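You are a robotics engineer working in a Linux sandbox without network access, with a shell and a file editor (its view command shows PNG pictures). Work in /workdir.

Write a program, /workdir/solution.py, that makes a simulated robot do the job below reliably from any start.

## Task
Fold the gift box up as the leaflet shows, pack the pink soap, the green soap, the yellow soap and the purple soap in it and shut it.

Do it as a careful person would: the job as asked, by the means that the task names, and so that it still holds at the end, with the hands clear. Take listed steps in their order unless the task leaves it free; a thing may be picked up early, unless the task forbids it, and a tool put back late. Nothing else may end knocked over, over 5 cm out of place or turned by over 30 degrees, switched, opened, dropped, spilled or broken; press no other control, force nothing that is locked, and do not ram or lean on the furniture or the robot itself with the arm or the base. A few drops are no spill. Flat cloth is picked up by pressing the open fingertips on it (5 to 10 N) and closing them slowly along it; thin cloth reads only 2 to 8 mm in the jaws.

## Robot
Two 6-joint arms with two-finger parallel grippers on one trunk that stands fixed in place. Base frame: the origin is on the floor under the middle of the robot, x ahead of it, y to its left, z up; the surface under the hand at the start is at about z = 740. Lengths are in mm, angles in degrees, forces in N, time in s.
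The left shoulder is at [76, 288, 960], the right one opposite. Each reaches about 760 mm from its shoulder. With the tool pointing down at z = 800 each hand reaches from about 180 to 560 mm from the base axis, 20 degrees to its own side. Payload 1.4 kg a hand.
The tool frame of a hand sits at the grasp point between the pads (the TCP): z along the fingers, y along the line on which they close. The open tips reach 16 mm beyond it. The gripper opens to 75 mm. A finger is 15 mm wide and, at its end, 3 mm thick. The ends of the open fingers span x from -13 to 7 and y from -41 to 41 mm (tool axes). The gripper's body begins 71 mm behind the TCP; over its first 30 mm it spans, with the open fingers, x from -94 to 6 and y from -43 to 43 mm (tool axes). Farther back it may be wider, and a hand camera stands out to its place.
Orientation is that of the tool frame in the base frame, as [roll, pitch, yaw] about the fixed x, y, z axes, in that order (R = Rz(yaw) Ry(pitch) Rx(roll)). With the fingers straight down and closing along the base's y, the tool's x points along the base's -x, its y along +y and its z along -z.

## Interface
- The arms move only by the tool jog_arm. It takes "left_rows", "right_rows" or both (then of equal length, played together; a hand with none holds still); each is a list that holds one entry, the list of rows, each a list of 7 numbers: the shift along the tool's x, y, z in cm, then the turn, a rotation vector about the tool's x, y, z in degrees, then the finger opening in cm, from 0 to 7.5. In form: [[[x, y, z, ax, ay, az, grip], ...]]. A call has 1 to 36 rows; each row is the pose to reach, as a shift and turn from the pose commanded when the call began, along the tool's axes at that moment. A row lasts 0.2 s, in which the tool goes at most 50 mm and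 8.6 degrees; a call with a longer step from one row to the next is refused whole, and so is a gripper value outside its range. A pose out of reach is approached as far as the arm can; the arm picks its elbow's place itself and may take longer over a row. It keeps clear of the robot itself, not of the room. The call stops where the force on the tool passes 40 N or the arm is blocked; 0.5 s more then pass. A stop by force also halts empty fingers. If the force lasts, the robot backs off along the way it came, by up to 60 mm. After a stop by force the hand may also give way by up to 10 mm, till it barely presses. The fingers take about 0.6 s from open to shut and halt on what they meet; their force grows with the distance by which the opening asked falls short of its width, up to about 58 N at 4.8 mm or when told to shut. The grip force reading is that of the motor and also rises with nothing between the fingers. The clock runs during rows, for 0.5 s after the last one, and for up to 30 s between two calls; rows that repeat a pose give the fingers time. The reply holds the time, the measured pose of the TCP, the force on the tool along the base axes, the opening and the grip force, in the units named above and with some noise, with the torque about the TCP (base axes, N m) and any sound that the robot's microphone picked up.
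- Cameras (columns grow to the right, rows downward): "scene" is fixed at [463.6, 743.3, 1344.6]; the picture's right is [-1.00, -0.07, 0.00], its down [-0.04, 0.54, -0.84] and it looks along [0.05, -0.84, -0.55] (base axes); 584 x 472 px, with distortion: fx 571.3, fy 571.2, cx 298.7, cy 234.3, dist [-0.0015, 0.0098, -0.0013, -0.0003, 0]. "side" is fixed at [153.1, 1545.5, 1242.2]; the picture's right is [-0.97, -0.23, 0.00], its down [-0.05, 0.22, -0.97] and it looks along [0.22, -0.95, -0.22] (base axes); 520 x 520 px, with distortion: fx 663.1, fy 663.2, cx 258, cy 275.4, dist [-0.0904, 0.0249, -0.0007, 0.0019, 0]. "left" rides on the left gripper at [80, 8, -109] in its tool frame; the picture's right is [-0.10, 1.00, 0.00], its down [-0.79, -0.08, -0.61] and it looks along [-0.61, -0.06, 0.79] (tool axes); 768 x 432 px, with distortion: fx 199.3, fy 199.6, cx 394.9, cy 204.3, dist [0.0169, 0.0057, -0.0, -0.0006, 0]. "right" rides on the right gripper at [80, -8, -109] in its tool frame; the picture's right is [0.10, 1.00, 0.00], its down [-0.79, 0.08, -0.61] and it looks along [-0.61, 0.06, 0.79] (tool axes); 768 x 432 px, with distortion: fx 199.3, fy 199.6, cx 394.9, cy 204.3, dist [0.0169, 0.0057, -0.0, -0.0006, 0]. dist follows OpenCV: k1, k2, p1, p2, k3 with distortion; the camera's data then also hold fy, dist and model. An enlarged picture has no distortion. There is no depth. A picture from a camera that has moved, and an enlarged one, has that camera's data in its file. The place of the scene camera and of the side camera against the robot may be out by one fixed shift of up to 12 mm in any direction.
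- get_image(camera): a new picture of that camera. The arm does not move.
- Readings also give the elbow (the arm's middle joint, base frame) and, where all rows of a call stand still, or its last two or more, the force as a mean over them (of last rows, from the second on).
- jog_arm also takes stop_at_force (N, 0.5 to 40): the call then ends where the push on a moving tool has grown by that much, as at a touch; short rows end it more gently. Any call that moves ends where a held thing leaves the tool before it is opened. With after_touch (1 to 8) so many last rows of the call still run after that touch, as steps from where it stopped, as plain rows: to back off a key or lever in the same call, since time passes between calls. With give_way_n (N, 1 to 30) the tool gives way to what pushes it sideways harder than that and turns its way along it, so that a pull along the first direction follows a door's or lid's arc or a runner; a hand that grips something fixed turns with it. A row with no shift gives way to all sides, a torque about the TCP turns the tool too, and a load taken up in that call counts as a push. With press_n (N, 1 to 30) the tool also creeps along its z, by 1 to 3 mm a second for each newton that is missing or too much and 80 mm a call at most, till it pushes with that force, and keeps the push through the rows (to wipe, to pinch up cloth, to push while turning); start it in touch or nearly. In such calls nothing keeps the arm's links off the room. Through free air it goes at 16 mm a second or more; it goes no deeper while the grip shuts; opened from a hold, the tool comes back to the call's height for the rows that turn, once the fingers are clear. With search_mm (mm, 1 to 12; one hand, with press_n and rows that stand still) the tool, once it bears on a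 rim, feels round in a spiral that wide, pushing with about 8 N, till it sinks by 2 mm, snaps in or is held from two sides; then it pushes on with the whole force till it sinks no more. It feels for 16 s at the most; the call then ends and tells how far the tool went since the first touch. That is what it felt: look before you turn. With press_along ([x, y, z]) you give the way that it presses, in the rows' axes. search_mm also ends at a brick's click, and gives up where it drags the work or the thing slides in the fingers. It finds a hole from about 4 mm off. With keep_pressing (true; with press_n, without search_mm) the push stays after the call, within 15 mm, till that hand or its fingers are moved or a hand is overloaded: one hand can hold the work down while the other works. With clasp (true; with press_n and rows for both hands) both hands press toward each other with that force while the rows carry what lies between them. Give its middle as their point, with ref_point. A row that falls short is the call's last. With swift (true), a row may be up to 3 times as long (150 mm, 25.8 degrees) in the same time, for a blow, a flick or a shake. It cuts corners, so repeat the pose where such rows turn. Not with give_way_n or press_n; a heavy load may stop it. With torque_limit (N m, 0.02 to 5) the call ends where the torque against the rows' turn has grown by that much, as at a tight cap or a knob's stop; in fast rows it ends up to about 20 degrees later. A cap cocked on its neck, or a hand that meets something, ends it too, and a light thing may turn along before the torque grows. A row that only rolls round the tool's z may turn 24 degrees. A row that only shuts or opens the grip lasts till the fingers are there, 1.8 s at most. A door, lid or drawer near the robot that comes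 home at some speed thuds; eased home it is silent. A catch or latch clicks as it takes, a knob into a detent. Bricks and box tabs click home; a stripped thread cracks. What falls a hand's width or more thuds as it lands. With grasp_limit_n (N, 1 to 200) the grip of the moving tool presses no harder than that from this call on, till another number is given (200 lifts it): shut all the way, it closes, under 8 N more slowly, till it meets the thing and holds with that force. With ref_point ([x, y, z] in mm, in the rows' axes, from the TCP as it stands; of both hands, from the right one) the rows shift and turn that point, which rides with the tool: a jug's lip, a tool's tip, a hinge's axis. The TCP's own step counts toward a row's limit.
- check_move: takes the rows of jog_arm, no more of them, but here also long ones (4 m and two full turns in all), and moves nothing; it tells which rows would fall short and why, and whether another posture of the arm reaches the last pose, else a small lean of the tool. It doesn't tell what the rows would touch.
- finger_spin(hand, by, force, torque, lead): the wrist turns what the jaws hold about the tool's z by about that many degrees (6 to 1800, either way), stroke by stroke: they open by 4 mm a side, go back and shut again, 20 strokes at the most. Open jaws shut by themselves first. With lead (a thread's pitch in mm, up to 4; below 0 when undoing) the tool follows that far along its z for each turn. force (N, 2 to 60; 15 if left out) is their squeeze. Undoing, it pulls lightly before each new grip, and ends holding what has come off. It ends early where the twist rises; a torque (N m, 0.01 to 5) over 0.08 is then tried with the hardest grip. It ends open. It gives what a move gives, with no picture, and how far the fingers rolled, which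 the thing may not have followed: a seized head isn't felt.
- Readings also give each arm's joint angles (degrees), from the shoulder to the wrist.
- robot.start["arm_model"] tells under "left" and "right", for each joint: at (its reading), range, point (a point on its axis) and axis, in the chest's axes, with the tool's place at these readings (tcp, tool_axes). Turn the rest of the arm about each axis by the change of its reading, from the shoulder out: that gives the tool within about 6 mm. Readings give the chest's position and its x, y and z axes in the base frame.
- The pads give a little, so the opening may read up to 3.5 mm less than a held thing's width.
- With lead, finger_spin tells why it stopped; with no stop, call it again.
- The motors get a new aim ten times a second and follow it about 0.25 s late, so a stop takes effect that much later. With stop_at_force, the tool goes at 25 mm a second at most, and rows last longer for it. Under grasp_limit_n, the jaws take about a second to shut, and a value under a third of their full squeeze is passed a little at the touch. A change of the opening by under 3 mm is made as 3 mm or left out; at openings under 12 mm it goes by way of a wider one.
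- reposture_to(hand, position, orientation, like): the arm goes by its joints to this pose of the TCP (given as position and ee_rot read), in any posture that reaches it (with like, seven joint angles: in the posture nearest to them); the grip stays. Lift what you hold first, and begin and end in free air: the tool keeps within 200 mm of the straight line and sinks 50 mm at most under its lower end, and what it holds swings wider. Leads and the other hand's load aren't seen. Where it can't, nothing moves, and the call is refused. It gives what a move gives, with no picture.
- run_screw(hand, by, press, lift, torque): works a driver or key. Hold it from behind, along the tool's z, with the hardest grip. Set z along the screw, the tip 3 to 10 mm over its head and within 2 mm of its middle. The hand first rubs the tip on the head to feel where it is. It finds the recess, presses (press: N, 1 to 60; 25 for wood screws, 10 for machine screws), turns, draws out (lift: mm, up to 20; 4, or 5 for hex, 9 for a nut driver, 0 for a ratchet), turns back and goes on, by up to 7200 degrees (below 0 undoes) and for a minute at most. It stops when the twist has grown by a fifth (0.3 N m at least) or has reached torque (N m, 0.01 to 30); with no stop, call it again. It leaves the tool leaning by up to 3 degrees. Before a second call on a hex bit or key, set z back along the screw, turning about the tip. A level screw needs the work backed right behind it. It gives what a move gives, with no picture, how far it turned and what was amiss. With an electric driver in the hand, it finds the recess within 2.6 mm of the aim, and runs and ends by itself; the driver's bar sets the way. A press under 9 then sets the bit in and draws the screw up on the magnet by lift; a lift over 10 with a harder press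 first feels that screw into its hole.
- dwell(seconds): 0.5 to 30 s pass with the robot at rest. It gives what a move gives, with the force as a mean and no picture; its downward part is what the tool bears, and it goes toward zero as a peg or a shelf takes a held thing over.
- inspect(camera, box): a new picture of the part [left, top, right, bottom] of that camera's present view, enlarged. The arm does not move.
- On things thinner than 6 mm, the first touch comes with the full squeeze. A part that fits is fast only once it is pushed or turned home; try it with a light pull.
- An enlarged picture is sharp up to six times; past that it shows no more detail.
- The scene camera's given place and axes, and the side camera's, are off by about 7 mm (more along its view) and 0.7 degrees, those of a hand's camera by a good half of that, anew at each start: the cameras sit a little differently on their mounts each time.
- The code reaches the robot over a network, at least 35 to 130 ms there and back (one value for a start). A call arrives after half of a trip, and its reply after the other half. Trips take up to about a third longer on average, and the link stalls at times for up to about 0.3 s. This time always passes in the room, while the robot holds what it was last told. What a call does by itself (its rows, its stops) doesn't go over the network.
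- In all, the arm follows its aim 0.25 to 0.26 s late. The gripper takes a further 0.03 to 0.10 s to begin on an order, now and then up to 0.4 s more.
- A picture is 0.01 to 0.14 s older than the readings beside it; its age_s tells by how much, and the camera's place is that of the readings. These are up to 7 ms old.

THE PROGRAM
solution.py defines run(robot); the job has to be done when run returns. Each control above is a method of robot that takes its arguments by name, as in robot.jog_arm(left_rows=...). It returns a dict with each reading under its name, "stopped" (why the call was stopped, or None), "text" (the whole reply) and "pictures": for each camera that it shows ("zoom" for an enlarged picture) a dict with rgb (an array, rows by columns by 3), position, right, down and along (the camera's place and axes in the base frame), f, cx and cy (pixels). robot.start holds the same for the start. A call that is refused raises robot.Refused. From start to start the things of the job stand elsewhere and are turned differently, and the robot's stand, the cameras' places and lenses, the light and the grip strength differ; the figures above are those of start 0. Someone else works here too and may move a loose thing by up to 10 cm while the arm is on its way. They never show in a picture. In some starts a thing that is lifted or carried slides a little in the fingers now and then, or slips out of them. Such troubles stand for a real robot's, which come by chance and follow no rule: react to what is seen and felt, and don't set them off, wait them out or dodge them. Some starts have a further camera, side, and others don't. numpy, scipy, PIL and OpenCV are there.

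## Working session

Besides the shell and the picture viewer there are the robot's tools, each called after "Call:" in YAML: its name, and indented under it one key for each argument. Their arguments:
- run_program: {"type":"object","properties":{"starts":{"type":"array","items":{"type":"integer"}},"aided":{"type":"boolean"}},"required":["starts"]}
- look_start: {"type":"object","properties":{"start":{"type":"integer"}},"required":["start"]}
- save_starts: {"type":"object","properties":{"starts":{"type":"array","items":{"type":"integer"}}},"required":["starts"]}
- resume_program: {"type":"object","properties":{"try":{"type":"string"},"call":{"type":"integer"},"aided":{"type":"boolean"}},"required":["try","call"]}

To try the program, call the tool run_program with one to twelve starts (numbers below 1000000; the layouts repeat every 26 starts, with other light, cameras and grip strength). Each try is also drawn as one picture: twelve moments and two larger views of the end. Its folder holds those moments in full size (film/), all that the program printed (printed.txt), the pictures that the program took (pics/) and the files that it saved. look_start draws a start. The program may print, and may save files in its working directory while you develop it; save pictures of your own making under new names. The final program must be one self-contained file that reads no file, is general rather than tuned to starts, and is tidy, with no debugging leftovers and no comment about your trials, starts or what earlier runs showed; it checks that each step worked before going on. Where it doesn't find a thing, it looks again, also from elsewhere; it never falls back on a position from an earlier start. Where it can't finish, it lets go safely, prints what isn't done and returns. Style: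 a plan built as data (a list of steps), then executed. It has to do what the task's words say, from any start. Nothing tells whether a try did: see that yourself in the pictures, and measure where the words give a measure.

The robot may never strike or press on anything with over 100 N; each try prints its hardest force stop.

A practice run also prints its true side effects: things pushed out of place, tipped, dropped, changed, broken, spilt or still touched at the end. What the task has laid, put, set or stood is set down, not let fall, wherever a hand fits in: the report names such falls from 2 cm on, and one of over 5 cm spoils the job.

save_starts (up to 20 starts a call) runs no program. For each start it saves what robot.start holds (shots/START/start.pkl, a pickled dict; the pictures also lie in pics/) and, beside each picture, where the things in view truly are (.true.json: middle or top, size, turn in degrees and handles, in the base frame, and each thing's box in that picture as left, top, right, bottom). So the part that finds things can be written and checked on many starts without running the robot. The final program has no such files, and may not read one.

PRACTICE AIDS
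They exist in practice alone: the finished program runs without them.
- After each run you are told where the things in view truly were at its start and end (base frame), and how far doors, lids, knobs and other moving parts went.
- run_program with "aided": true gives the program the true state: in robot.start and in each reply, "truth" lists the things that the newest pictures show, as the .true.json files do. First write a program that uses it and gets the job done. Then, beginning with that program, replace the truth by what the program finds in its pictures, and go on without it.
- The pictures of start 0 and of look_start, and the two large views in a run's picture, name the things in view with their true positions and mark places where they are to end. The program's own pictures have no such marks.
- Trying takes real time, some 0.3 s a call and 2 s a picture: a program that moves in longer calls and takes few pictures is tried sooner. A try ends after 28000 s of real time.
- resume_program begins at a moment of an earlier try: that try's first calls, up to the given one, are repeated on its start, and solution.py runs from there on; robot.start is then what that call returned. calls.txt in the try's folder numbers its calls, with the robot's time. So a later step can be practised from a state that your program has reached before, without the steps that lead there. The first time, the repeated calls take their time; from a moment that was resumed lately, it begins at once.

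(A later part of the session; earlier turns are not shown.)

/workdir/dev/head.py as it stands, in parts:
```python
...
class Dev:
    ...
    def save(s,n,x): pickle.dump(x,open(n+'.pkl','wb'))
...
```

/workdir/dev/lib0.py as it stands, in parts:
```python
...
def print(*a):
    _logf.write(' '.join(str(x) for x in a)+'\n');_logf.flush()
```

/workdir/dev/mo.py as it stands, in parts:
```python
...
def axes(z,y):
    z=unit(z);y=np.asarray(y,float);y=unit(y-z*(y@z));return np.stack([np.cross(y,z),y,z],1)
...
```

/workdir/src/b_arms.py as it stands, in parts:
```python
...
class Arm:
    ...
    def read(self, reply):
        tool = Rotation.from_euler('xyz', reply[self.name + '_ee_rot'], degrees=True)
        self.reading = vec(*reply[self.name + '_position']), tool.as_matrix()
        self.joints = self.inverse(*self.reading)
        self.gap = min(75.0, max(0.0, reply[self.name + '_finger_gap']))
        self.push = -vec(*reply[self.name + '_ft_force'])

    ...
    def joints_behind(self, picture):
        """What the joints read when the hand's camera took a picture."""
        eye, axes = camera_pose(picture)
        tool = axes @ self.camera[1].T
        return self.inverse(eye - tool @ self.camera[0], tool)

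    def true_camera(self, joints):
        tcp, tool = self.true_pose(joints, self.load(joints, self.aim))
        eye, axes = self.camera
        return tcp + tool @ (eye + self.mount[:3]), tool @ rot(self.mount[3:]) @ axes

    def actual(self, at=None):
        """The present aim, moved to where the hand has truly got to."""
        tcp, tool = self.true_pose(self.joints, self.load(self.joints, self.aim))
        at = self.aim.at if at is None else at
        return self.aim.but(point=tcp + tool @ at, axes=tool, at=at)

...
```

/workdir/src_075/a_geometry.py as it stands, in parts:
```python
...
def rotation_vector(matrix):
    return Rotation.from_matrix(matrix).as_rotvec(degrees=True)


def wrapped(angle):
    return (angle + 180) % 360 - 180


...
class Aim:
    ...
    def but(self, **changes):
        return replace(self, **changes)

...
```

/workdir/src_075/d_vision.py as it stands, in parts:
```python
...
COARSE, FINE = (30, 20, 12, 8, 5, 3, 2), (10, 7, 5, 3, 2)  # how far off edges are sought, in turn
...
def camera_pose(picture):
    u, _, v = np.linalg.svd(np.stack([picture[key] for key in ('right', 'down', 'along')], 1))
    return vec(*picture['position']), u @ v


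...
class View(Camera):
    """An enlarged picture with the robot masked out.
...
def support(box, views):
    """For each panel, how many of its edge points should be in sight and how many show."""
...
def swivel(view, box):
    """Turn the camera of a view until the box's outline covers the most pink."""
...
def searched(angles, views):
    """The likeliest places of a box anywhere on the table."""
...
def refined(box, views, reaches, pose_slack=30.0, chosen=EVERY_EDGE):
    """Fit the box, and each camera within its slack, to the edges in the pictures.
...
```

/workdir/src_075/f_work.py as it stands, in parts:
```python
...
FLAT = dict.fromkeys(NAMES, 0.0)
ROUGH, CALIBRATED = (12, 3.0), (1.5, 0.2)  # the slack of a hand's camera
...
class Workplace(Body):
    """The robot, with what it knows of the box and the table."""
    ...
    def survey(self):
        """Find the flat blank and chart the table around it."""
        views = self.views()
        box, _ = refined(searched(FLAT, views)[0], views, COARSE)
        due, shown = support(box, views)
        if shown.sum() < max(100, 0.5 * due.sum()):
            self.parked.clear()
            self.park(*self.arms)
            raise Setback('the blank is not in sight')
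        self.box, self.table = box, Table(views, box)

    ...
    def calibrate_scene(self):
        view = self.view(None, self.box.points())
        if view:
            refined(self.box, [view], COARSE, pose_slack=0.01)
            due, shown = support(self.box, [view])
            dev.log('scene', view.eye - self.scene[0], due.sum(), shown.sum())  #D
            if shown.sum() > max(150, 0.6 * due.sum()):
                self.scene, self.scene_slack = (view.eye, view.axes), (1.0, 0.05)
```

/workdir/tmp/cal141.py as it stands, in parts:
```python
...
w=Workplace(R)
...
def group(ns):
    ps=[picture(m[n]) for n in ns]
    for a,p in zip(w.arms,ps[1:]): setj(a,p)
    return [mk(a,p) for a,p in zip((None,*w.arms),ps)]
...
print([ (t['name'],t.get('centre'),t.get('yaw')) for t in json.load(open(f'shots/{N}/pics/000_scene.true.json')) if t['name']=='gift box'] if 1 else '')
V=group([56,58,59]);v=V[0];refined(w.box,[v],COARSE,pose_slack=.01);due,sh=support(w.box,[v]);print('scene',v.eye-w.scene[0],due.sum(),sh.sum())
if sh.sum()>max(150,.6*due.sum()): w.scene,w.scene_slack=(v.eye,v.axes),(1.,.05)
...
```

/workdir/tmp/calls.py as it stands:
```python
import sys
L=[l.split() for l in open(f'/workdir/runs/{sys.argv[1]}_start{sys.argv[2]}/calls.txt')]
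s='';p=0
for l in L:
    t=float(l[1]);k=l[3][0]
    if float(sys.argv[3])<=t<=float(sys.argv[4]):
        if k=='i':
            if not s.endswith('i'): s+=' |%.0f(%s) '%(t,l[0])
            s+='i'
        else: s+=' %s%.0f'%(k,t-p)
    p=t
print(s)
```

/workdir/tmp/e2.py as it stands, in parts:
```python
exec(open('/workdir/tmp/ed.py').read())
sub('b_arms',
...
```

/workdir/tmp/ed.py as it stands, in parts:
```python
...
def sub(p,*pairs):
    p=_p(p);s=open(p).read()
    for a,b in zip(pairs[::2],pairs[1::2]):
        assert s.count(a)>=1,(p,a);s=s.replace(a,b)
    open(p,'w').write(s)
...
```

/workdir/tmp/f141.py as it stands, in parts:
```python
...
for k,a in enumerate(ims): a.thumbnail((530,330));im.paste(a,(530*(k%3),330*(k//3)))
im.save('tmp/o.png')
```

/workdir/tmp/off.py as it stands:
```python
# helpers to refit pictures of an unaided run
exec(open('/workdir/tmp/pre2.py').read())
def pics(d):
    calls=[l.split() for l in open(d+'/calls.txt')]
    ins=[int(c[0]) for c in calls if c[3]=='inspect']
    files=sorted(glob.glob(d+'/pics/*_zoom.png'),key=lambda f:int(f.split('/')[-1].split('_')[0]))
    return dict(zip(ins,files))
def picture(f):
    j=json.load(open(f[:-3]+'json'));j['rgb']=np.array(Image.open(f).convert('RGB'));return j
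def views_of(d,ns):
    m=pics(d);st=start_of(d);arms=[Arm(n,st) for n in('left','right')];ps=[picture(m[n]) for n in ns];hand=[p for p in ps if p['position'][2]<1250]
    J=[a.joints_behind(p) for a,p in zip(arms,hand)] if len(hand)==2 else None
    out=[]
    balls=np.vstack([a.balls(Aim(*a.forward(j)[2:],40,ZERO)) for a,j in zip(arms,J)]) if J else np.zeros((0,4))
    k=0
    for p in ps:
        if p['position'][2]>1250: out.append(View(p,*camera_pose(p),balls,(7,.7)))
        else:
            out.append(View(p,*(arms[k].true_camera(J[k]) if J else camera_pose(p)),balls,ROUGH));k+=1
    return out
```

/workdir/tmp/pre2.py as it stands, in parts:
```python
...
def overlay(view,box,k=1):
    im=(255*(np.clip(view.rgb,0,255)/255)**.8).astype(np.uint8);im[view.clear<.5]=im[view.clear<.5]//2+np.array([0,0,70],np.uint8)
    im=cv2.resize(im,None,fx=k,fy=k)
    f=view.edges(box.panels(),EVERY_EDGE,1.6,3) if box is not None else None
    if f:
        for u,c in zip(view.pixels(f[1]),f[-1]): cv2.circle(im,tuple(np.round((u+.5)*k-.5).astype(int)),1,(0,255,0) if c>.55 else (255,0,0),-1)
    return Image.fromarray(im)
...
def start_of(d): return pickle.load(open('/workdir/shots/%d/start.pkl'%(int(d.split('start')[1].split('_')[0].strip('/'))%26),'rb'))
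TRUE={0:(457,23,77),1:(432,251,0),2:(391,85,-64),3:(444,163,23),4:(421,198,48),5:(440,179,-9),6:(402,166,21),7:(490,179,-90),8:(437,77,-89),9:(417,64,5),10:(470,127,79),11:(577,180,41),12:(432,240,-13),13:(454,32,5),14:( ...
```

```bash
cd /workdir && sed -i "/true.json/d" tmp/cal141.py && python3 tmp/cal141.py 141 | tail -32 | cut -c1-300; head -c 600 shots/141/pics/000_scene.true.json
```

```text
 [ 0.3  0.9  0.7  1.4 -2.6 -0.2]
 [ 0.3  0.5  0.7 -0.6  0.4  0. ]]
cal [581.9 177.4  41.1]
scene [ -7.8 -22.4   8.7] 453.0 85.0
415 [426.2 105.6 -27.3] inf 8.90619589185113 828 0.64 [] [ -4.1  31.3 111.9  47.9  57.2  51.9] {'front wall': 90, 'wall top': 93, 'inner wall': 103, 'right side': 74, 'left side': 80, 'right front ear': 79, 'left front ear': 83, 'right back ear': 90, 'left back ear': 90}
      0 [427.1 125.4 -26.9] [np.float64(464.0), np.float64(104.0)]
      1 [425.9 104.2 -27.2] [np.float64(207.0), np.float64(162.0)]
      2 [428.4 106.4 -25.7] [np.float64(265.0), np.float64(85.0)]
451 [424.3 108.2 -27.3] 20.004174459844535 3.2822488289179335 1269 0.61 [20] [-40.5  11.1  90.2  70.5  88.3 -47.2] {'front wall': 90, 'wall top': 82, 'inner wall': 99, 'right side': 89, 'left side': 89, 'right front ear': 78, 'left front ear': 81, 'right back ear': 89, 'left back ear': 90}
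      0 [420.6 120.7 -27.5] [np.float64(460.0), np.float64(144.0)]
      1 [424.9 107.  -27.3] [np.float64(422.0), np.float64(365.0)]
      2 [427.4 109.4 -27.2] [np.float64(405.0), np.float64(333.0)]
455 [424.3 108.2 -27.3] -1 0.0 860 0.54 [] [ 38.3  39.3  84.9  56.7  81.8 -80.8] {'front wall': 90, 'wall top': 82, 'inner wall': 99, 'right side': 89, 'left side': 89, 'right front ear': 78, 'left front ear': 81, 'right back ear': 89, 'left back ear': 90}
      0 [425.6 110.9 -27.2] [np.float64(366.0), np.float64(108.0)]
      1 [425.  107.  -27.4] [np.float64(180.0), np.float64(155.0)]
      2 [427.4 109.2 -27.2] [np.float64(307.0), np.float64(241.0)]
462 [424.3 108.2 -27.3] 22.971780954131646 0.0579769359438599 1269 0.61 [23] [-40.3  10.5  91.3  70.3  88.2 -47.2] {'front wall': 90, 'wall top': 82, 'inner wall': 98, 'right side': 88, 'left side': 89, 'right front ear': 78, 'left front ear': 80, 'right back ear': 89, 'left back ear': 90}
      0 [423.6 118.  -27.4] [np.float64(459.0), np.float64(142.0)]
      1 [425.2 106.9 -27.2] [np.float64(422.0), np.float64(361.0)]
      2 [427.3 109.7 -27.2] [np.float64(366.0), np.float64(303.0)]
466 [424.3 108.2 -27.3] -1 0.0 866 0.54 [] [ 37.9  38.9  85.7  56.4  81.8 -81.4] {'front wall': 90, 'wall top': 82, 'inner wall': 98, 'right side': 88, 'left side': 89, 'right front ear': 78, 'left front ear': 80, 'right back ear': 89, 'left back ear': 90}
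      0 [427.5 111.1 -27.1] [np.float64(370.0), np.float64(106.0)]
      1 [425.  106.6 -27.5] [np.float64(182.0), np.float64(160.0)]
      2 [426.4 108.6 -27.4] [np.float64(328.0), np.float64(213.0)]
473 [424.3 108.2 -27.3] 23.00547971544438 0.06740639896509504 1265 0.61 [23] [-40.1  11.1  90.9  70.2  88.3 -46.9] {'front wall': 90, 'wall top': 83, 'inner wall': 98, 'right side': 89, 'left side': 89, 'right front ear': 78, 'left front ear': 79, 'right back ear': 89, 'left back ear': 89}
      0 [423.4 118.7 -27.4] [np.float64(469.0), np.float64(147.0)]
      1 [425.1 107.1 -27.2] [np.float64(420.0), np.float64(364.0)]
      2 [426.9 109.6 -27.2] [np.float64(404.0), np.float64(334.0)]
477 [424.3 108.2 -27.3] -1 0.0 861 0.54 [] [ 38.1  38.9  86.   56.1  82.  -81. ] {'front wall': 90, 'wall top': 83, 'inner wall': 98, 'right side': 89, 'left side': 89, 'right front ear': 78, 'left front ear': 79, 'right back ear': 89, 'left back ear': 89}
      0 [425.7 108.7 -27.4] [np.float64(360.0), np.float64(108.0)]
      1 [425.3 107.  -27.5] [np.float64(181.0), np.float64(156.0)]
      2 [426.6 108.8 -27.4] [np.float64(325.0), np.float64(216.0)]
{"time_s": 0.0, "things": [{"name": "gift box", "centre": [577.0, 180.0, 741.0], "size": [173.0, 123.0, 3.0], "yaw": 41.0, "tilt": 0, "foot_top_z": [740.0, 743.0], "box": [257, 192, 363, 263]}, {"name": "soap", "centre": [505.0, -68.0, 754.0], "size": [38.0, 38.0, 20.0], "yaw": 5.0, "tilt": 0, "foot_top_z": [744.0, 764.0], "box": [259, 307, 282, 332]}, {"name": "gift box inside", "top": [576.0, 181.0, 743.0], "size": [146.0, 86.0], "yaw": 41.0}, {"name": "soap", "centre": [511.0, -136.0, 754.0], "size": [38.0, 38.0, 20.0], "yaw": 45.0, "tilt": 0, "foot_top_z": [744.0, 764.0], "box": [262, 339,
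```

```bash
cd /workdir && grep -h ' scene \[' runs/06[5-9]_*/log.txt runs/07[23]_*/log.txt | awk '{printf "%s/%s ", $(NF), $(NF-1)}'; echo; cat > tmp/cal141b.py <<'E'
src=open('/workdir/tmp/cal141.py').read()
exec(src[:src.index('V=group([56,58,59])')].replace('print(','(lambda *a:0)('))
ims=[]
for mode in range(4):
    v=group([56,58,59])[0]
    if mode==0: ims.append(overlay(v,w.box))
    if mode in(1,3): swivel(v,w.box);ims.append(overlay(v,w.box))
    refined(w.box,[v],COARSE if mode<2 else FINE,pose_slack=.01);due,sh=support(w.box,[v]);print(mode,v.eye-w.scene[0],rotation_vector(v.axes@w.scene[1].T),due.sum(),sh.sum())
    ims.append(overlay(v,w.box))
im=Image.new('RGB',(1600,1500))
for k,a in enumerate(ims[:6]): a.thumbnail((800,500));im.paste(a,(800*(k%2),500*(k//2)))
im.save('tmp/o.png')
E
python3 tmp/cal141b.py 141
```

```text
447.0/453.0 411.0/412.0 330.0/347.0 453.0/453.0 373.0/375.0 216.0/275.0 377.0/383.0 332.0/427.0 199.0/204.0 445.0/448.0 447.0/453.0 453.0/453.0 219.0/285.0 332.0/425.0 197.0/207.0 411.0/412.0 296.0/305.0 411.0/419.0 321.0/333.0 341.0/343.0 197.0/207.0 382.0/383.0 185.0/187.0 387.0/393.0 453.0/453.0 431.0/437.0 312.0/312.0 263.0/267.0 278.0/355.0 263.0/268.0 453.0/453.0 453.0/453.0 346.0/353.0 453.0/453.0 325.0/368.0 436.0/453.0 340.0/341.0 329.0/332.0 352.0/363.0 394.0/438.0 270.0/273.0 362.0/375.0 237.0/240.0 381.0/440.0 373.0/373.0 334.0/336.0 139.0/142.0 
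0 [ -7.8 -22.4   8.7] [ 1.  -0.1  0.4] 453.0 85.0
1 [11.2 -5.3 12.2] [ 1.2 -0.6 -0. ] 453.0 448.0
2 [ -8.4 -17.6   7.6] [ 0.7 -0.9  1. ] 453.0 65.0
3 [11.2 -5.3 12.1] [ 1.2 -0.6 -0. ] 453.0 448.0
```

View /workdir/tmp/o.png

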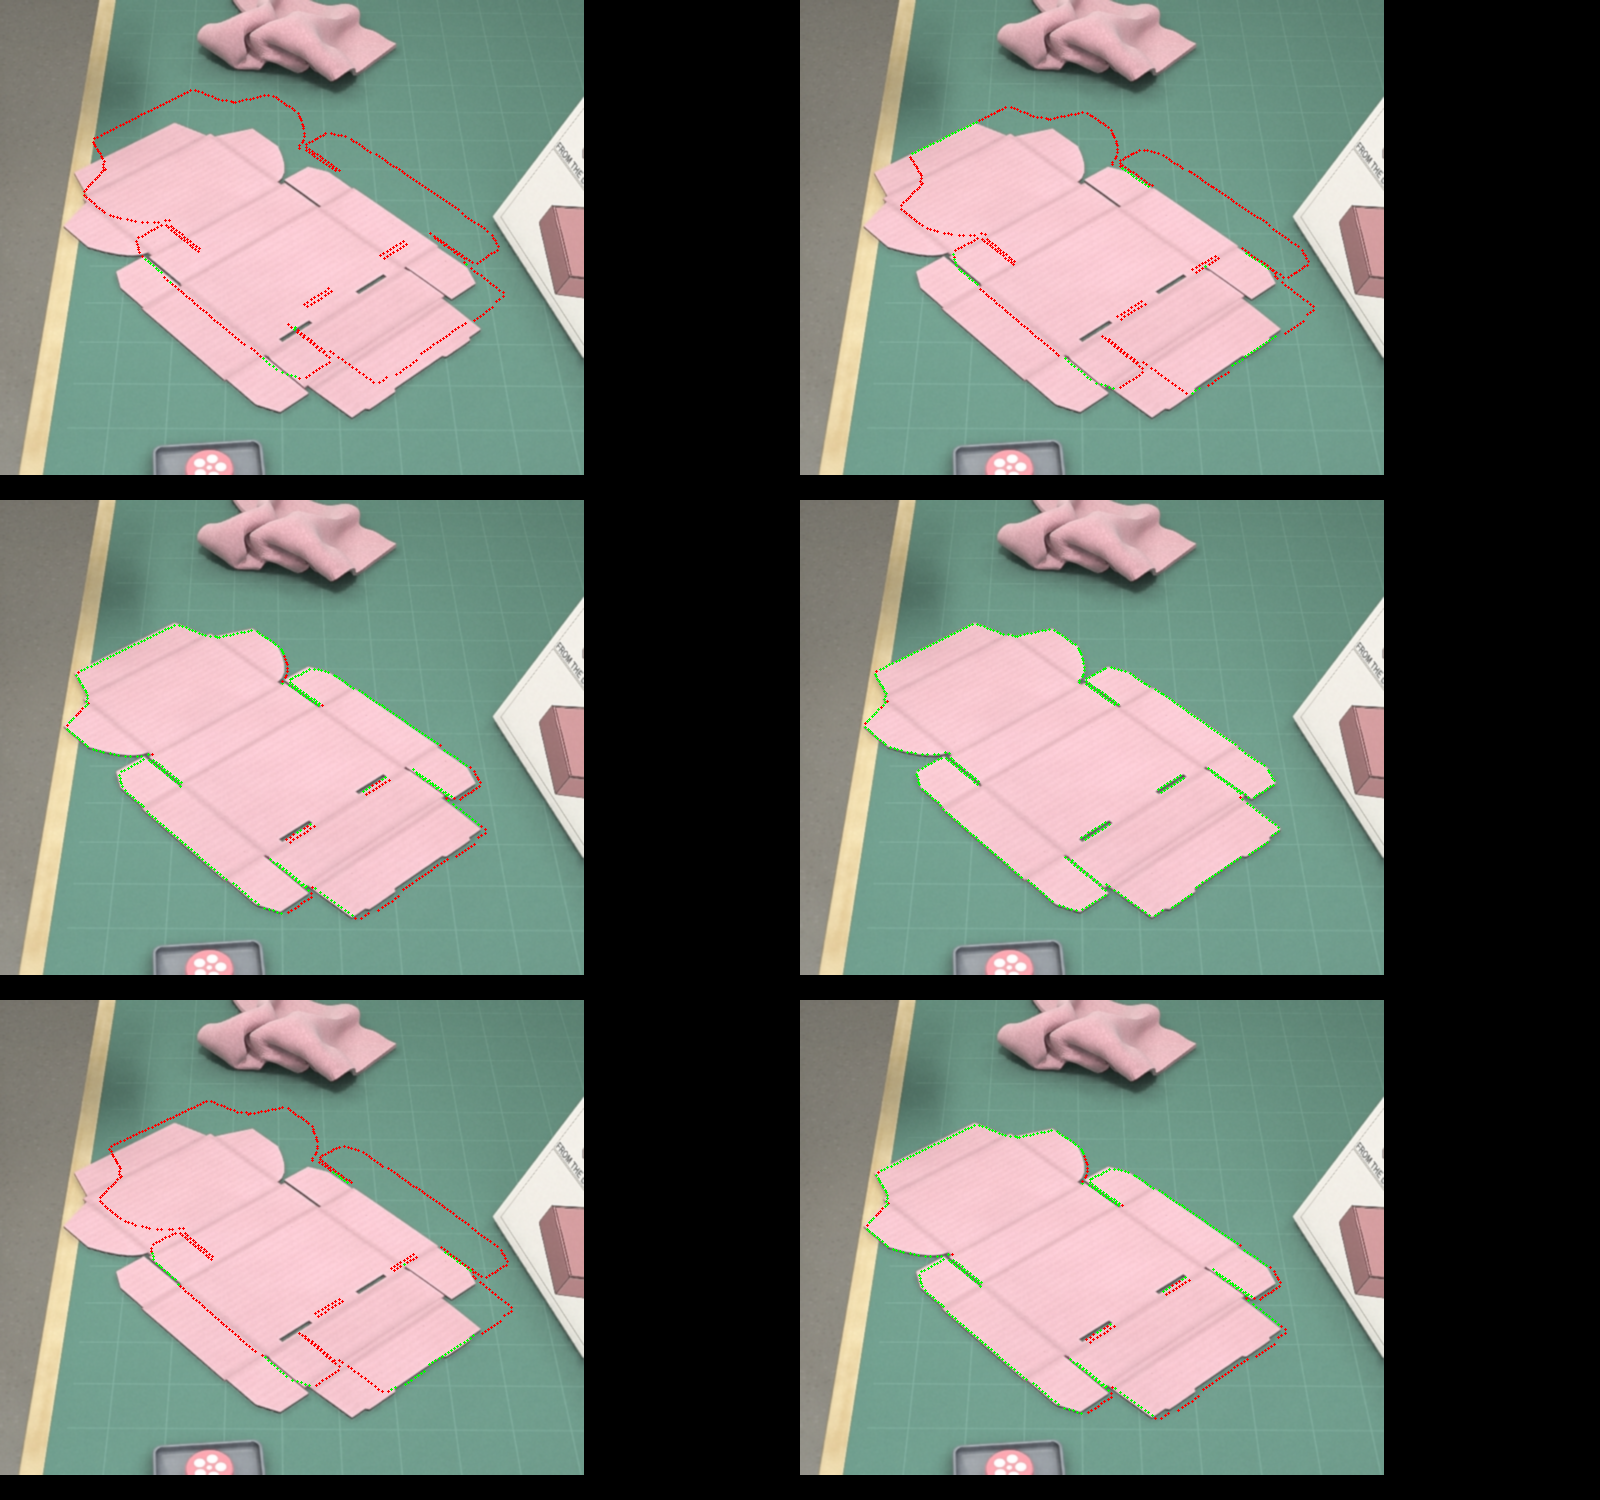

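```bash
cd /workdir && for r in 074 075; do for d in runs/${r}_start*; do s=${d##*start}; T=$(tail -1 $d/calls.txt | awk '{print int($2)}'); echo "$r $s $T $(python3 tmp/calls.py $r $s $((T-110)) $((T+1)) | tail -c 210)"; done; done; cat tmp/ed.py; sed -n 1,60p src/e_table.py
```

```text
074 144 1286 1191(948) iiiiiiiii j8 |1201(958) iii j1 j1 j3 j2 j7 |1216(966) iii j1 j1 j2 j2 j1 j2 |1225(975) iiiiii j6 j4 j6 |1241(984) iii j1 j1 j1 j1 j1 j1 j2 j7 j3 j1 j1 j1 j1 j1 j2 j2 d4 j1 j1 j1 j5 j4 |1286(1009) iii
074 145 1191 737) iiiiiiiii j3 |1103(747) iii j1 j1 j1 j1 j1 j3 j2 j6 |1121(758) iii j1 j1 j1 j1 j2 j1 j2 j2 |1132(769) iiiiii j5 j4 j7 |1148(778) iii j1 j1 j1 j2 j7 j3 j1 j1 j1 j1 j1 j2 j2 d4 j1 j1 j1 j6 j5 |1191(800) iii
074 146 1216 iiiiiiiiiiiiiiiiiii j5 |1135(817) ii j5 |1140(820) ii j1 j1 j3 j2 j6 |1154(827) iii j1 j2 j1 j1 j2 |1162(835) iiiiii j6 j4 j6 |1178(844) iii j1 j1 j2 j7 j3 j1 j1 j1 j1 j1 j2 j2 d4 j1 j1 j1 j5 j4 |1217(865) iii
074 147 1228  |1141(827) iiiiiiiii j6 |1148(837) ii j1 j1 j1 j1 j1 j3 j2 j5 |1163(847) iii j1 j1 j2 j1 j2 j2 |1172(856) iiiiii j6 j5 j5 |1188(865) iii j1 j1 j1 j2 j7 j3 j1 j1 j1 j1 j1 j2 j2 d4 j1 j1 j1 j4 j5 |1228(887) iii
074 148 1144 j2 j1 j2 |1060(711) iiiiiii j6 |1067(719) iii j2 j1 j3 j2 j4 |1079(727) iii j1 j1 j2 j1 j1 j2 |1088(736) iiiii j6 j4 j4 |1102(744) iii j1 j1 j1 j1 j2 j7 j3 j1 j1 j1 j1 j1 j2 j2 d4 j1 j1 j1 j5 j5 |1144(767) iii
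074 149 1230 139(743) iiiiiiii j7 |1148(752) iii j1 j1 j1 j1 j1 j3 j2 j6 |1164(763) iii j1 j2 j1 j1 j2 |1172(771) iiiiii j5 j4 j6 |1187(780) iii j1 j1 j1 j1 j1 j2 j7 j3 j1 j1 j1 j1 j1 j2 j2 d4 j1 j1 j1 j5 j5 |1230(804) iii
074 150 1153 5(726) iiiiiii j5 |1071(734) iii j1 j1 j1 j1 j1 j3 j2 j5 |1086(745) iii j1 j1 j1 j1 j2 j1 j1 j2 |1096(756) iiiiii j6 j5 j4 |1112(765) iii j1 j1 j1 j2 j7 j3 j1 j1 j1 j1 j1 j2 j2 d4 j1 j1 j1 j5 j5 |1153(787) iii
074 151 1247 iiii j6 |1159(892) ii j4 |1164(895) ii j1 j1 j1 j3 j2 j6 |1179(903) iii j1 j1 j1 j1 j2 j1 j1 j2 |1189(914) iiiiii j6 j5 j6 |1206(923) iii j1 j1 j1 j2 j7 j3 j1 j1 j1 j1 j1 j2 j2 d4 j1 j1 j1 j5 j5 |1248(945) iii
074 152 1199  |1116(796) iiiiiiii j5 |1122(805) iii j2 j1 j1 j1 j1 j3 j2 j3 |1136(816) iii j1 j1 j2 j1 j1 j2 |1144(825) iiiiii j6 j4 j6 |1159(834) iii j1 j1 j1 j2 j7 j3 j1 j1 j1 j1 j1 j2 j2 d4 j1 j1 j1 j5 j4 |1199(856) iii
074 153 1105 ii j5 |1017(755) iii j5 |1022(759) iii j1 j1 j1 j4 j2 j7 |1038(768) iii j1 j2 j1 j1 j2 |1046(776) iiiiii j5 j4 j6 |1061(785) iii j1 j1 j1 j1 j1 j1 j2 j7 j3 j1 j1 j1 j1 j1 j2 j2 d4 j1 j1 j1 j5 j5 |1105(810) iii
074 154 1384 852) iiiiiiiii j8 j1 |1298(863) iii j2 j1 j3 j2 j7 |1313(871) iii j1 j1 j2 j2 j1 j2 |1322(880) iiiiii j5 j5 j6 |1340(889) iii j1 j1 j1 j1 j1 j2 j7 j3 j2 j1 j1 j1 j1 j2 j2 j1 j1 j1 j1 j1 j1 j6 j4 |1384(915) iii
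074 155 1251 2(890) iiiiiii j4 |1168(898) iii j2 j1 j1 j3 j2 j4 |1181(907) iii j1 j1 j2 j1 j1 j2 |1189(916) iiiiii j5 j4 j6 |1205(925) iii j1 j1 j1 j1 j1 j1 j1 j2 j7 j3 j1 j1 j1 j1 j1 j2 j2 d4 j1 j1 j1 j5 j5 |1251(951) iii
075 130 1147 j2 j1 j1 j2 |1059(776) iiiiiii j8 |1069(784) ii j1 j1 j1 j3 j2 j7 |1084(792) iii j1 j2 j1 j1 j2 |1091(800) iiiiii j5 j5 j6 |1107(809) iii j1 j1 j1 j2 j7 j3 j1 j1 j1 j1 j1 j2 j2 d4 j1 j1 j1 j5 j4 |1147(831) iii
075 131 1208  j2 j1 j1 j2 |1128(798) iiiiiiii j5 |1134(807) iii j1 j1 j3 j2 j3 |1145(815) iii j1 j2 j1 j1 j2 |1152(823) iiiiii j6 j5 j5 |1168(832) iii j1 j1 j1 j2 j7 j3 j1 j1 j1 j1 j1 j2 j2 d4 j1 j1 j1 j5 j5 |1208(854) iii
075 132 1326 2 j1 j1 j2 |1236(919) iiiiiiii j3 |1242(928) ii j2 j1 j1 j3 j2 j7 |1258(936) iii j1 j2 j1 j2 j2 |1265(944) iiiiii j6 j5 j6 |1283(953) iii j1 j1 j1 j2 j7 j3 j1 j1 j1 j1 j1 j2 j2 d4 j1 j1 j1 j6 j5 |1326(975) iii
075 133 1262 |1170(933) iii j1 j2 j2 j1 j2 |1178(941) iiiiii j9 j5 |1192(949) iii j1 j1 j2 j1 j3 j1 j2 j1 |1204(960) iii j6 j4 j6 |1221(966) iii j1 j1 j1 j1 j1 j2 j7 j3 j1 j1 j1 j1 j1 j2 j2 d4 j1 j1 j1 j4 j4 |1262(990) iii
075 135 1198 iiiiiiiiiiiii j5 |1107(751) ii j5 |1113(754) ii j2 j1 j1 j3 j2 j7 |1129(762) iii j1 j2 j1 j1 j2 |1137(770) iiiiii j5 j4 j6 |1154(779) iii j1 j1 j1 j2 j7 j3 j1 j1 j1 j1 j1 j2 j2 d4 j1 j1 j1 j6 j5 |1198(801) iii
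075 136 1131  j1 j1 j2 |1043(763) iiiiiiii j8 |1053(772) iii j1 j1 j1 j3 j2 j7 |1068(781) iii j1 j1 j2 j1 j1 j2 |1076(790) iiiiii j5 j4 j6 |1092(799) iii j1 j1 j2 j7 j3 j1 j1 j1 j1 j1 j2 j2 d4 j1 j1 j1 j5 j4 |1132(820) iii
075 137 1399 iiii j6 |1307(921) ii j5 |1312(924) ii j2 j1 j1 j1 j3 j2 j6 |1328(933) iii j1 j1 j1 j2 j1 j1 j2 |1339(943) iiiiii j6 j5 j6 |1357(952) iii j1 j1 j1 j2 j7 j3 j1 j1 j1 j1 j1 j2 j2 d4 j1 j1 j1 j5 j5 |1399(974) iii
075 139 1652  j1 j1 |1569(1218) iii j6 |1575(1222) iii j1 j1 j2 j2 j1 j2 j1 j2 j1 |1587(1234) iii j4 j5 j4 |1601(1240) ii j1 j1 j1 j1 j2 j7 j3 j1 j1 j1 j1 j1 j1 j1 j1 j1 j5 j5 |1636(1260) iii j9 |1645(1264) iii j1 j1 j1 j5
075 140 1194 ) iii j6 |1105(867) iii j1 j1 j1 d2 j1 j1 j3 j2 j6 |1124(879) iii j1 j1 j1 j1 j2 j1 j1 j2 |1134(890) iiiiii j5 j4 j6 |1149(899) iii j1 j1 j1 j1 j1 j2 j7 j3 j1 j1 j1 j1 j1 j2 j2 d4 j1 j1 j1 j6 j5 |1194(923) iii
075 141 836 73(466) iii j1 j1 j1 j5 |782(473) iii j5 |787(477) iii j1 j1 j1 j5 |795(484) iii j5 |801(488) iii j1 j1 j1 j5 |809(495) iii j5 |814(499) iii j1 j1 j1 j5 |823(506) iii j5 |828(510) iii j1 j1 j1 j5 |836(517) iii
075 143 1233 2 |1135(732) iiiiiii j8 |1146(740) iii j1 j1 j1 j3 j2 j8 j2 |1165(750) iii j1 j1 j2 j2 j1 j2 |1174(759) iiiiii j5 j4 j6 |1190(768) iii j1 j1 j1 j1 j2 j7 j3 j1 j1 j1 j1 j1 j2 j2 d4 j1 j1 j1 j6 j4 |1233(791) iii
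075 180 1413 |1315(880) iiiiiiiii j8 |1325(890) iii j2 j1 j1 j3 j2 j7 |1341(899) iii j1 j1 j1 j1 j2 j2 j1 j2 |1352(910) iiiiii j6 j5 j7 |1370(919) iii j1 j1 j1 j2 j7 j3 j1 j1 j1 j1 j1 j2 j2 d4 j1 j1 j1 j5 j5 |1413(941) iii
def _p(p): return '/workdir/'+(p if '.' in p else 'src/'+p+'.py')
def sub(p,*pairs):
    p=_p(p);s=open(p).read()
    for a,b in zip(pairs[::2],pairs[1::2]):
        assert s.count(a)>=1,(p,a);s=s.replace(a,b)
    open(p,'w').write(s)
def between(p,a,b,new):
    p=_p(p);s=open(p).read();i=s.index(a);j=s.index(b,i+1) if b else len(s);open(p,'w').write(s[:i]+new+s[j:])


# ---------------------------------------------------------------- the table

CELL = 6.0
MAP_CORNER = vec(100, -560, TABLE)
MAP = MAP_CORNER + CELL * np.dstack([*np.mgrid[:150, :220], np.zeros((150, 220))])


def cell_of(points):
    """Indices of the map's cells, and of their layers if heights are given."""
    count = points.shape[-1]
    index = np.rint((points - MAP_CORNER[:count]) / CELL).astype(int)
    return tuple(np.moveaxis(np.clip(index, 0, [149, 219, 69][:count]), -1, 0))


def room_round(heights):
    """For each cell and layer of the map, how far it is from things of these heights."""
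    layers = CELL * np.arange(70, dtype=np.float32)
    room = np.full((*heights.shape, len(layers)), np.inf, np.float32)
    for level in layers[layers < heights.max()]:
        across = CELL * ndimage.distance_transform_edt(heights <= level).astype(np.float32)
        np.minimum(room, np.hypot(across[..., None], np.maximum(layers - level, 0)), out=room)
    return room


class Table:
    """Where the mat is bare, where it ends and how high other things on it may stand."""

    def __init__(self, views, box):
        seen, green, bright = np.zeros((3, *MAP.shape[:2]))
        for view in views:
            pixels = view.pixels(MAP)
            shown = view.covers(MAP) & (sample(view.clear, pixels) > 0.99)
            shown &= view.eye[2] - TABLE > 0.35 * norm(MAP - view.eye)
            red, middle, blue = np.moveaxis(sample(view.rgb, pixels), 2, 0)
            mat = shown & (middle > 1.2 * red + 2) & (middle > blue)
            if mat.any():
                seen += shown
                green += mat
                bright += shown & (red > 1.15 * np.median(middle[mat])) & (red > 0.8 * blue)
        under = np.zeros(seen.shape, bool)
        under[cell_of(box.points()[:, :2])] = True
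        under = ndimage.binary_dilation(under, iterations=3)
        bare = ndimage.binary_opening(green > 0.3 * seen)
        patches, _ = ndimage.label(bare | under)
        bare &= patches == np.median(patches[under])
        top = np.zeros(seen.shape, np.uint8)
        cv2.fillConvexPoly(top, cv2.convexHull(cv2.findNonZero(bare.astype(np.uint8))), 1)
        self.inland = CELL * (ndimage.distance_transform_edt(top)
                              - ndimage.distance_transform_edt(1 - top)) + 12
        before = (np.cumsum(top, axis=0) < 3) & top.any(0) & (MAP[..., 0] > TRUNK - 12)
        taken = ndimage.binary_opening(~(bare | under | before), border_value=1)
        tall = ndimage.binary_closing(taken & (bright > 0.4 * seen), iterations=2)
        self.height = taken * (24 + 2 * CELL * ndimage.distance_transform_edt(tall))
        self.room = room_round(self.height)

    def footing(self, points):
        """How far some points lie within the table's edge."""
        return self.inland[cell_of(points[..., :2])]
```

```bash
cd /workdir && cp -r src src_075b 2>/dev/null; python3 - <<'E'
exec(open('/workdir/tmp/ed.py').read())
sub('f_work',"""        box, _ = refined(searched(FLAT, views)[0], views, COARSE)
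        due, shown""","""        box = searched(FLAT, views)[0]
        for view in views:
            swivel(view, box)
        box, _ = refined(box, views, COARSE)
        due, shown""",
"""        if view:
            refined(self.box, [view], COARSE, pose_slack=0.01)""","""        if view:
            swivel(view, self.box)
            refined(self.box, [view], COARSE, pose_slack=0.01)""",
"if shown.sum() > max(150, 0.6 * due.sum()):\n                self.scene","if shown.sum() > max(100, 0.65 * due.sum()):\n                self.scene")
E
cat > tmp/surv.py <<'E'
exec(open('/workdir/tmp/off.py').read())
def one(d):
    N=int(d.split('start')[1]);m=pics(d);st=start_of(d)
    class R: start=st
    out=[]
    for mode in (0,1):
        w=Workplace(R);ps=[picture(m[n]) for n in (1,2,3)]
        balls=np.vstack([a.balls(a.actual().but(gap=a.gap)) for a in w.arms])
        V=[View(ps[0],*camera_pose(ps[0]),balls,(7,.7))]+[View(p,*a.true_camera(a.joints_behind(p)),balls,ROUGH) for a,p in zip(w.arms,ps[1:])]
        if not mode: b0=searched(FLAT,V)[0]
        if mode:
            for v in V: swivel(v,b0)
        b,_=refined(b0,V,COARSE);e=b.pose-TRUE[N%26];e[2]=wrapped(e[2])
        out.append('%-20s %s'%(e,' '.join('%3d/%3d'%(support(b,[v])[1].sum(),support(b,[v])[0].sum()) for v in V)))
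    return d[5:].ljust(13)+' | '.join(out)
from multiprocessing import Pool
cv2.setNumThreads(1)
with Pool(4) as p:
    for l in p.imap(one,sorted(glob.glob('runs/07[145]_start*'))): print(l,flush=True)
E
nproc; time OMP_NUM_THREADS=1 python3 tmp/surv.py
```

```text
2
071_start104 [ 4.9  1.9 -0.3]     409/453 309/384 282/453 | [ 5.1  2.1 -0.2]     409/453 308/384 282/453
071_start105 [ 3.3 -7.6 -1. ]     420/453 250/301   0/  0 | [ 3.8 -7.6 -0.9]     422/453 250/301   0/  0
071_start106 [ 0.2 -8.7 -0.5]     424/436 287/384 226/338 | [ 0.8 -8.4 -0.3]     425/436 286/384 224/338
071_start107 [ 0.9  2.4 -0.1]     418/453 363/432 305/358 | [2.3 3.6 0.3]        418/453 363/432 305/358
071_start108 [-4.4  7.7 -0.2]     441/453 287/301 293/342 | [ 0.2 10.6  0.5]     440/453 287/301 293/342
071_start109 [-6.6  4.1 -0.3]     453/453 293/309 315/337 | [-6.3  4.1 -0.4]     453/453 293/309 315/337
071_start110 [-1.8 -9.1  1. ]     434/453 348/435 313/367 | [-0.9 -8.8  1.3]     434/453 348/435 312/367
071_start111 [ 8.7 -0.8  0.2]     395/453 183/234 348/380 | [ 7.5 -2.   0. ]     395/453 183/234 348/380
071_start112 [ 2.7 -1.7 -0.4]     453/453 291/323 315/453 | [ 2.9 -0.8 -0.1]     453/453 291/323 314/453
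071_start115 [-9.4  5.   0. ]     431/453 101/141   0/  0 | [-3.2  3.9 -0.5]     432/453 101/141   0/  0
071_start117 [-5.8  5.4  0.3]     381/399 271/307 278/366 | [-2.6  9.2  1.5]     381/399 271/307 277/365
071_start127 [ 1.  -5.7  0.5]     421/424 163/169 341/453 | [-0.8 -9.  -0.1]     421/424 163/169 340/453
074_start144 [-0.8 -2.1 -0.5]     453/453 242/307 400/453 | [ 0.6 -0.7 -0.2]     453/453 242/307 400/453
074_start145 [ 4.  -6.5  0.5]     339/361 294/384 277/355 | [ 4.6 -4.2  0.8]     339/361 294/384 277/355
074_start146 [ 4.3  4.8 -0. ]     387/453  79/150 293/453 | [7.4 7.6 0.1]        386/453  82/149 292/453
074_start147 [ 6.   9.7 -0. ]     360/401 213/258  79/117 | [13.7  1.8 -1. ]     359/402 213/258  78/117
074_start148 [  6.7 -10.6   0. ]  305/406 260/301  93/311 | [-20.3   2.1   2.2]  304/406 260/301 317/382
074_start149 [-2.1 -3.6  0.3]     446/453  37/ 37 388/426 | [ 0.1 -2.5  1. ]     446/453  37/ 37 389/426
074_start150 [ 0.9 -0.2 -0.4]     425/427 174/339 342/453 | [ 1.3 -0.5 -0.5]     425/427 175/340 344/453
074_start151 [ 2.4 -5.9 -0.1]     430/453 132/179 282/354 | [ 2.4 -6.3  0. ]     430/453 132/179 281/354
074_start152 [ 4.3 -3.2 -0.5]     357/374 372/404 352/362 | [ 3.2 -3.9 -0.8]     356/374 372/404 353/362
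074_start153 [-1.1  1.   0.5]     428/453 258/308 335/440 | [-2.6  1.2 -0. ]     430/453 257/308 334/440
074_start154 [ 1.   4.5 -0.3]     414/453 143/196   0/  0 | [3.7 5.6 0.2]        414/453 141/197   0/  0
074_start155 [-2.1 -6.3  0.7]     413/453 184/285 260/263 | [-1.6 -5.   1.1]     415/453 184/285 260/263
075_start130 [ 2.7  2.9 -0.7]     407/448 337/431 307/453 | [-1.3 -1.1 -1.5]     408/448 337/431 307/453
075_start131 [-2.5 -3.1  0.3]     414/453 305/337 404/453 | [-2.9 -3.9  0.1]     414/453 305/337 405/453
075_start132 [-2.6 10.4  0. ]     417/453 214/234 152/287 | [-2.6 10.5  0. ]     417/453 214/234 153/287
075_start133 [-3.3  3.6  0. ]     400/453 363/433 314/394 | [-7.2  1.3 -0.6]     398/453 363/433 313/394
075_start135 [ 0.9  0.7 -0.1]     439/453 262/297 251/296 | [-0.2 -0.9 -0.4]     438/453 262/297 252/296
075_start136 [15.6 -2.1  0.7]     416/453 385/444 124/380 | [  4.9 -10.    1.6]  415/453 385/444 286/360
075_start137 [ 2.3  2.7 -0.1]     452/453 186/306 307/377 | [4.  5.  0.4]        452/453 186/306 308/377
075_start139 [ 7.  -3.8  0.1]     450/453 318/384 246/297 | [ 7.4 -3.4  0.2]     450/453 318/384 245/297
075_start140 [ 7.6  3.7 -0.4]     445/453 275/433 378/440 | [ 7.   3.2 -0.6]     445/453 275/433 378/440
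075_start141 [ 0.7 -0.  -0.2]     404/453 100/112 307/427 | [16.1 -3.6 -1.5]     404/453 101/112 309/427
075_start143 [-4.8 -0.4  0.1]     414/453 191/234 238/364 | [-3.8 -0.2  0.2]     414/453 192/235 237/365
075_start180 [-9.7 -3.7 -0.2]     416/453 219/234 254/265 | [-4.2 -0.8  0.7]     416/453 216/234 254/266
real	0m31.693s
user	0m39.904s
sys	0m1.235s
```

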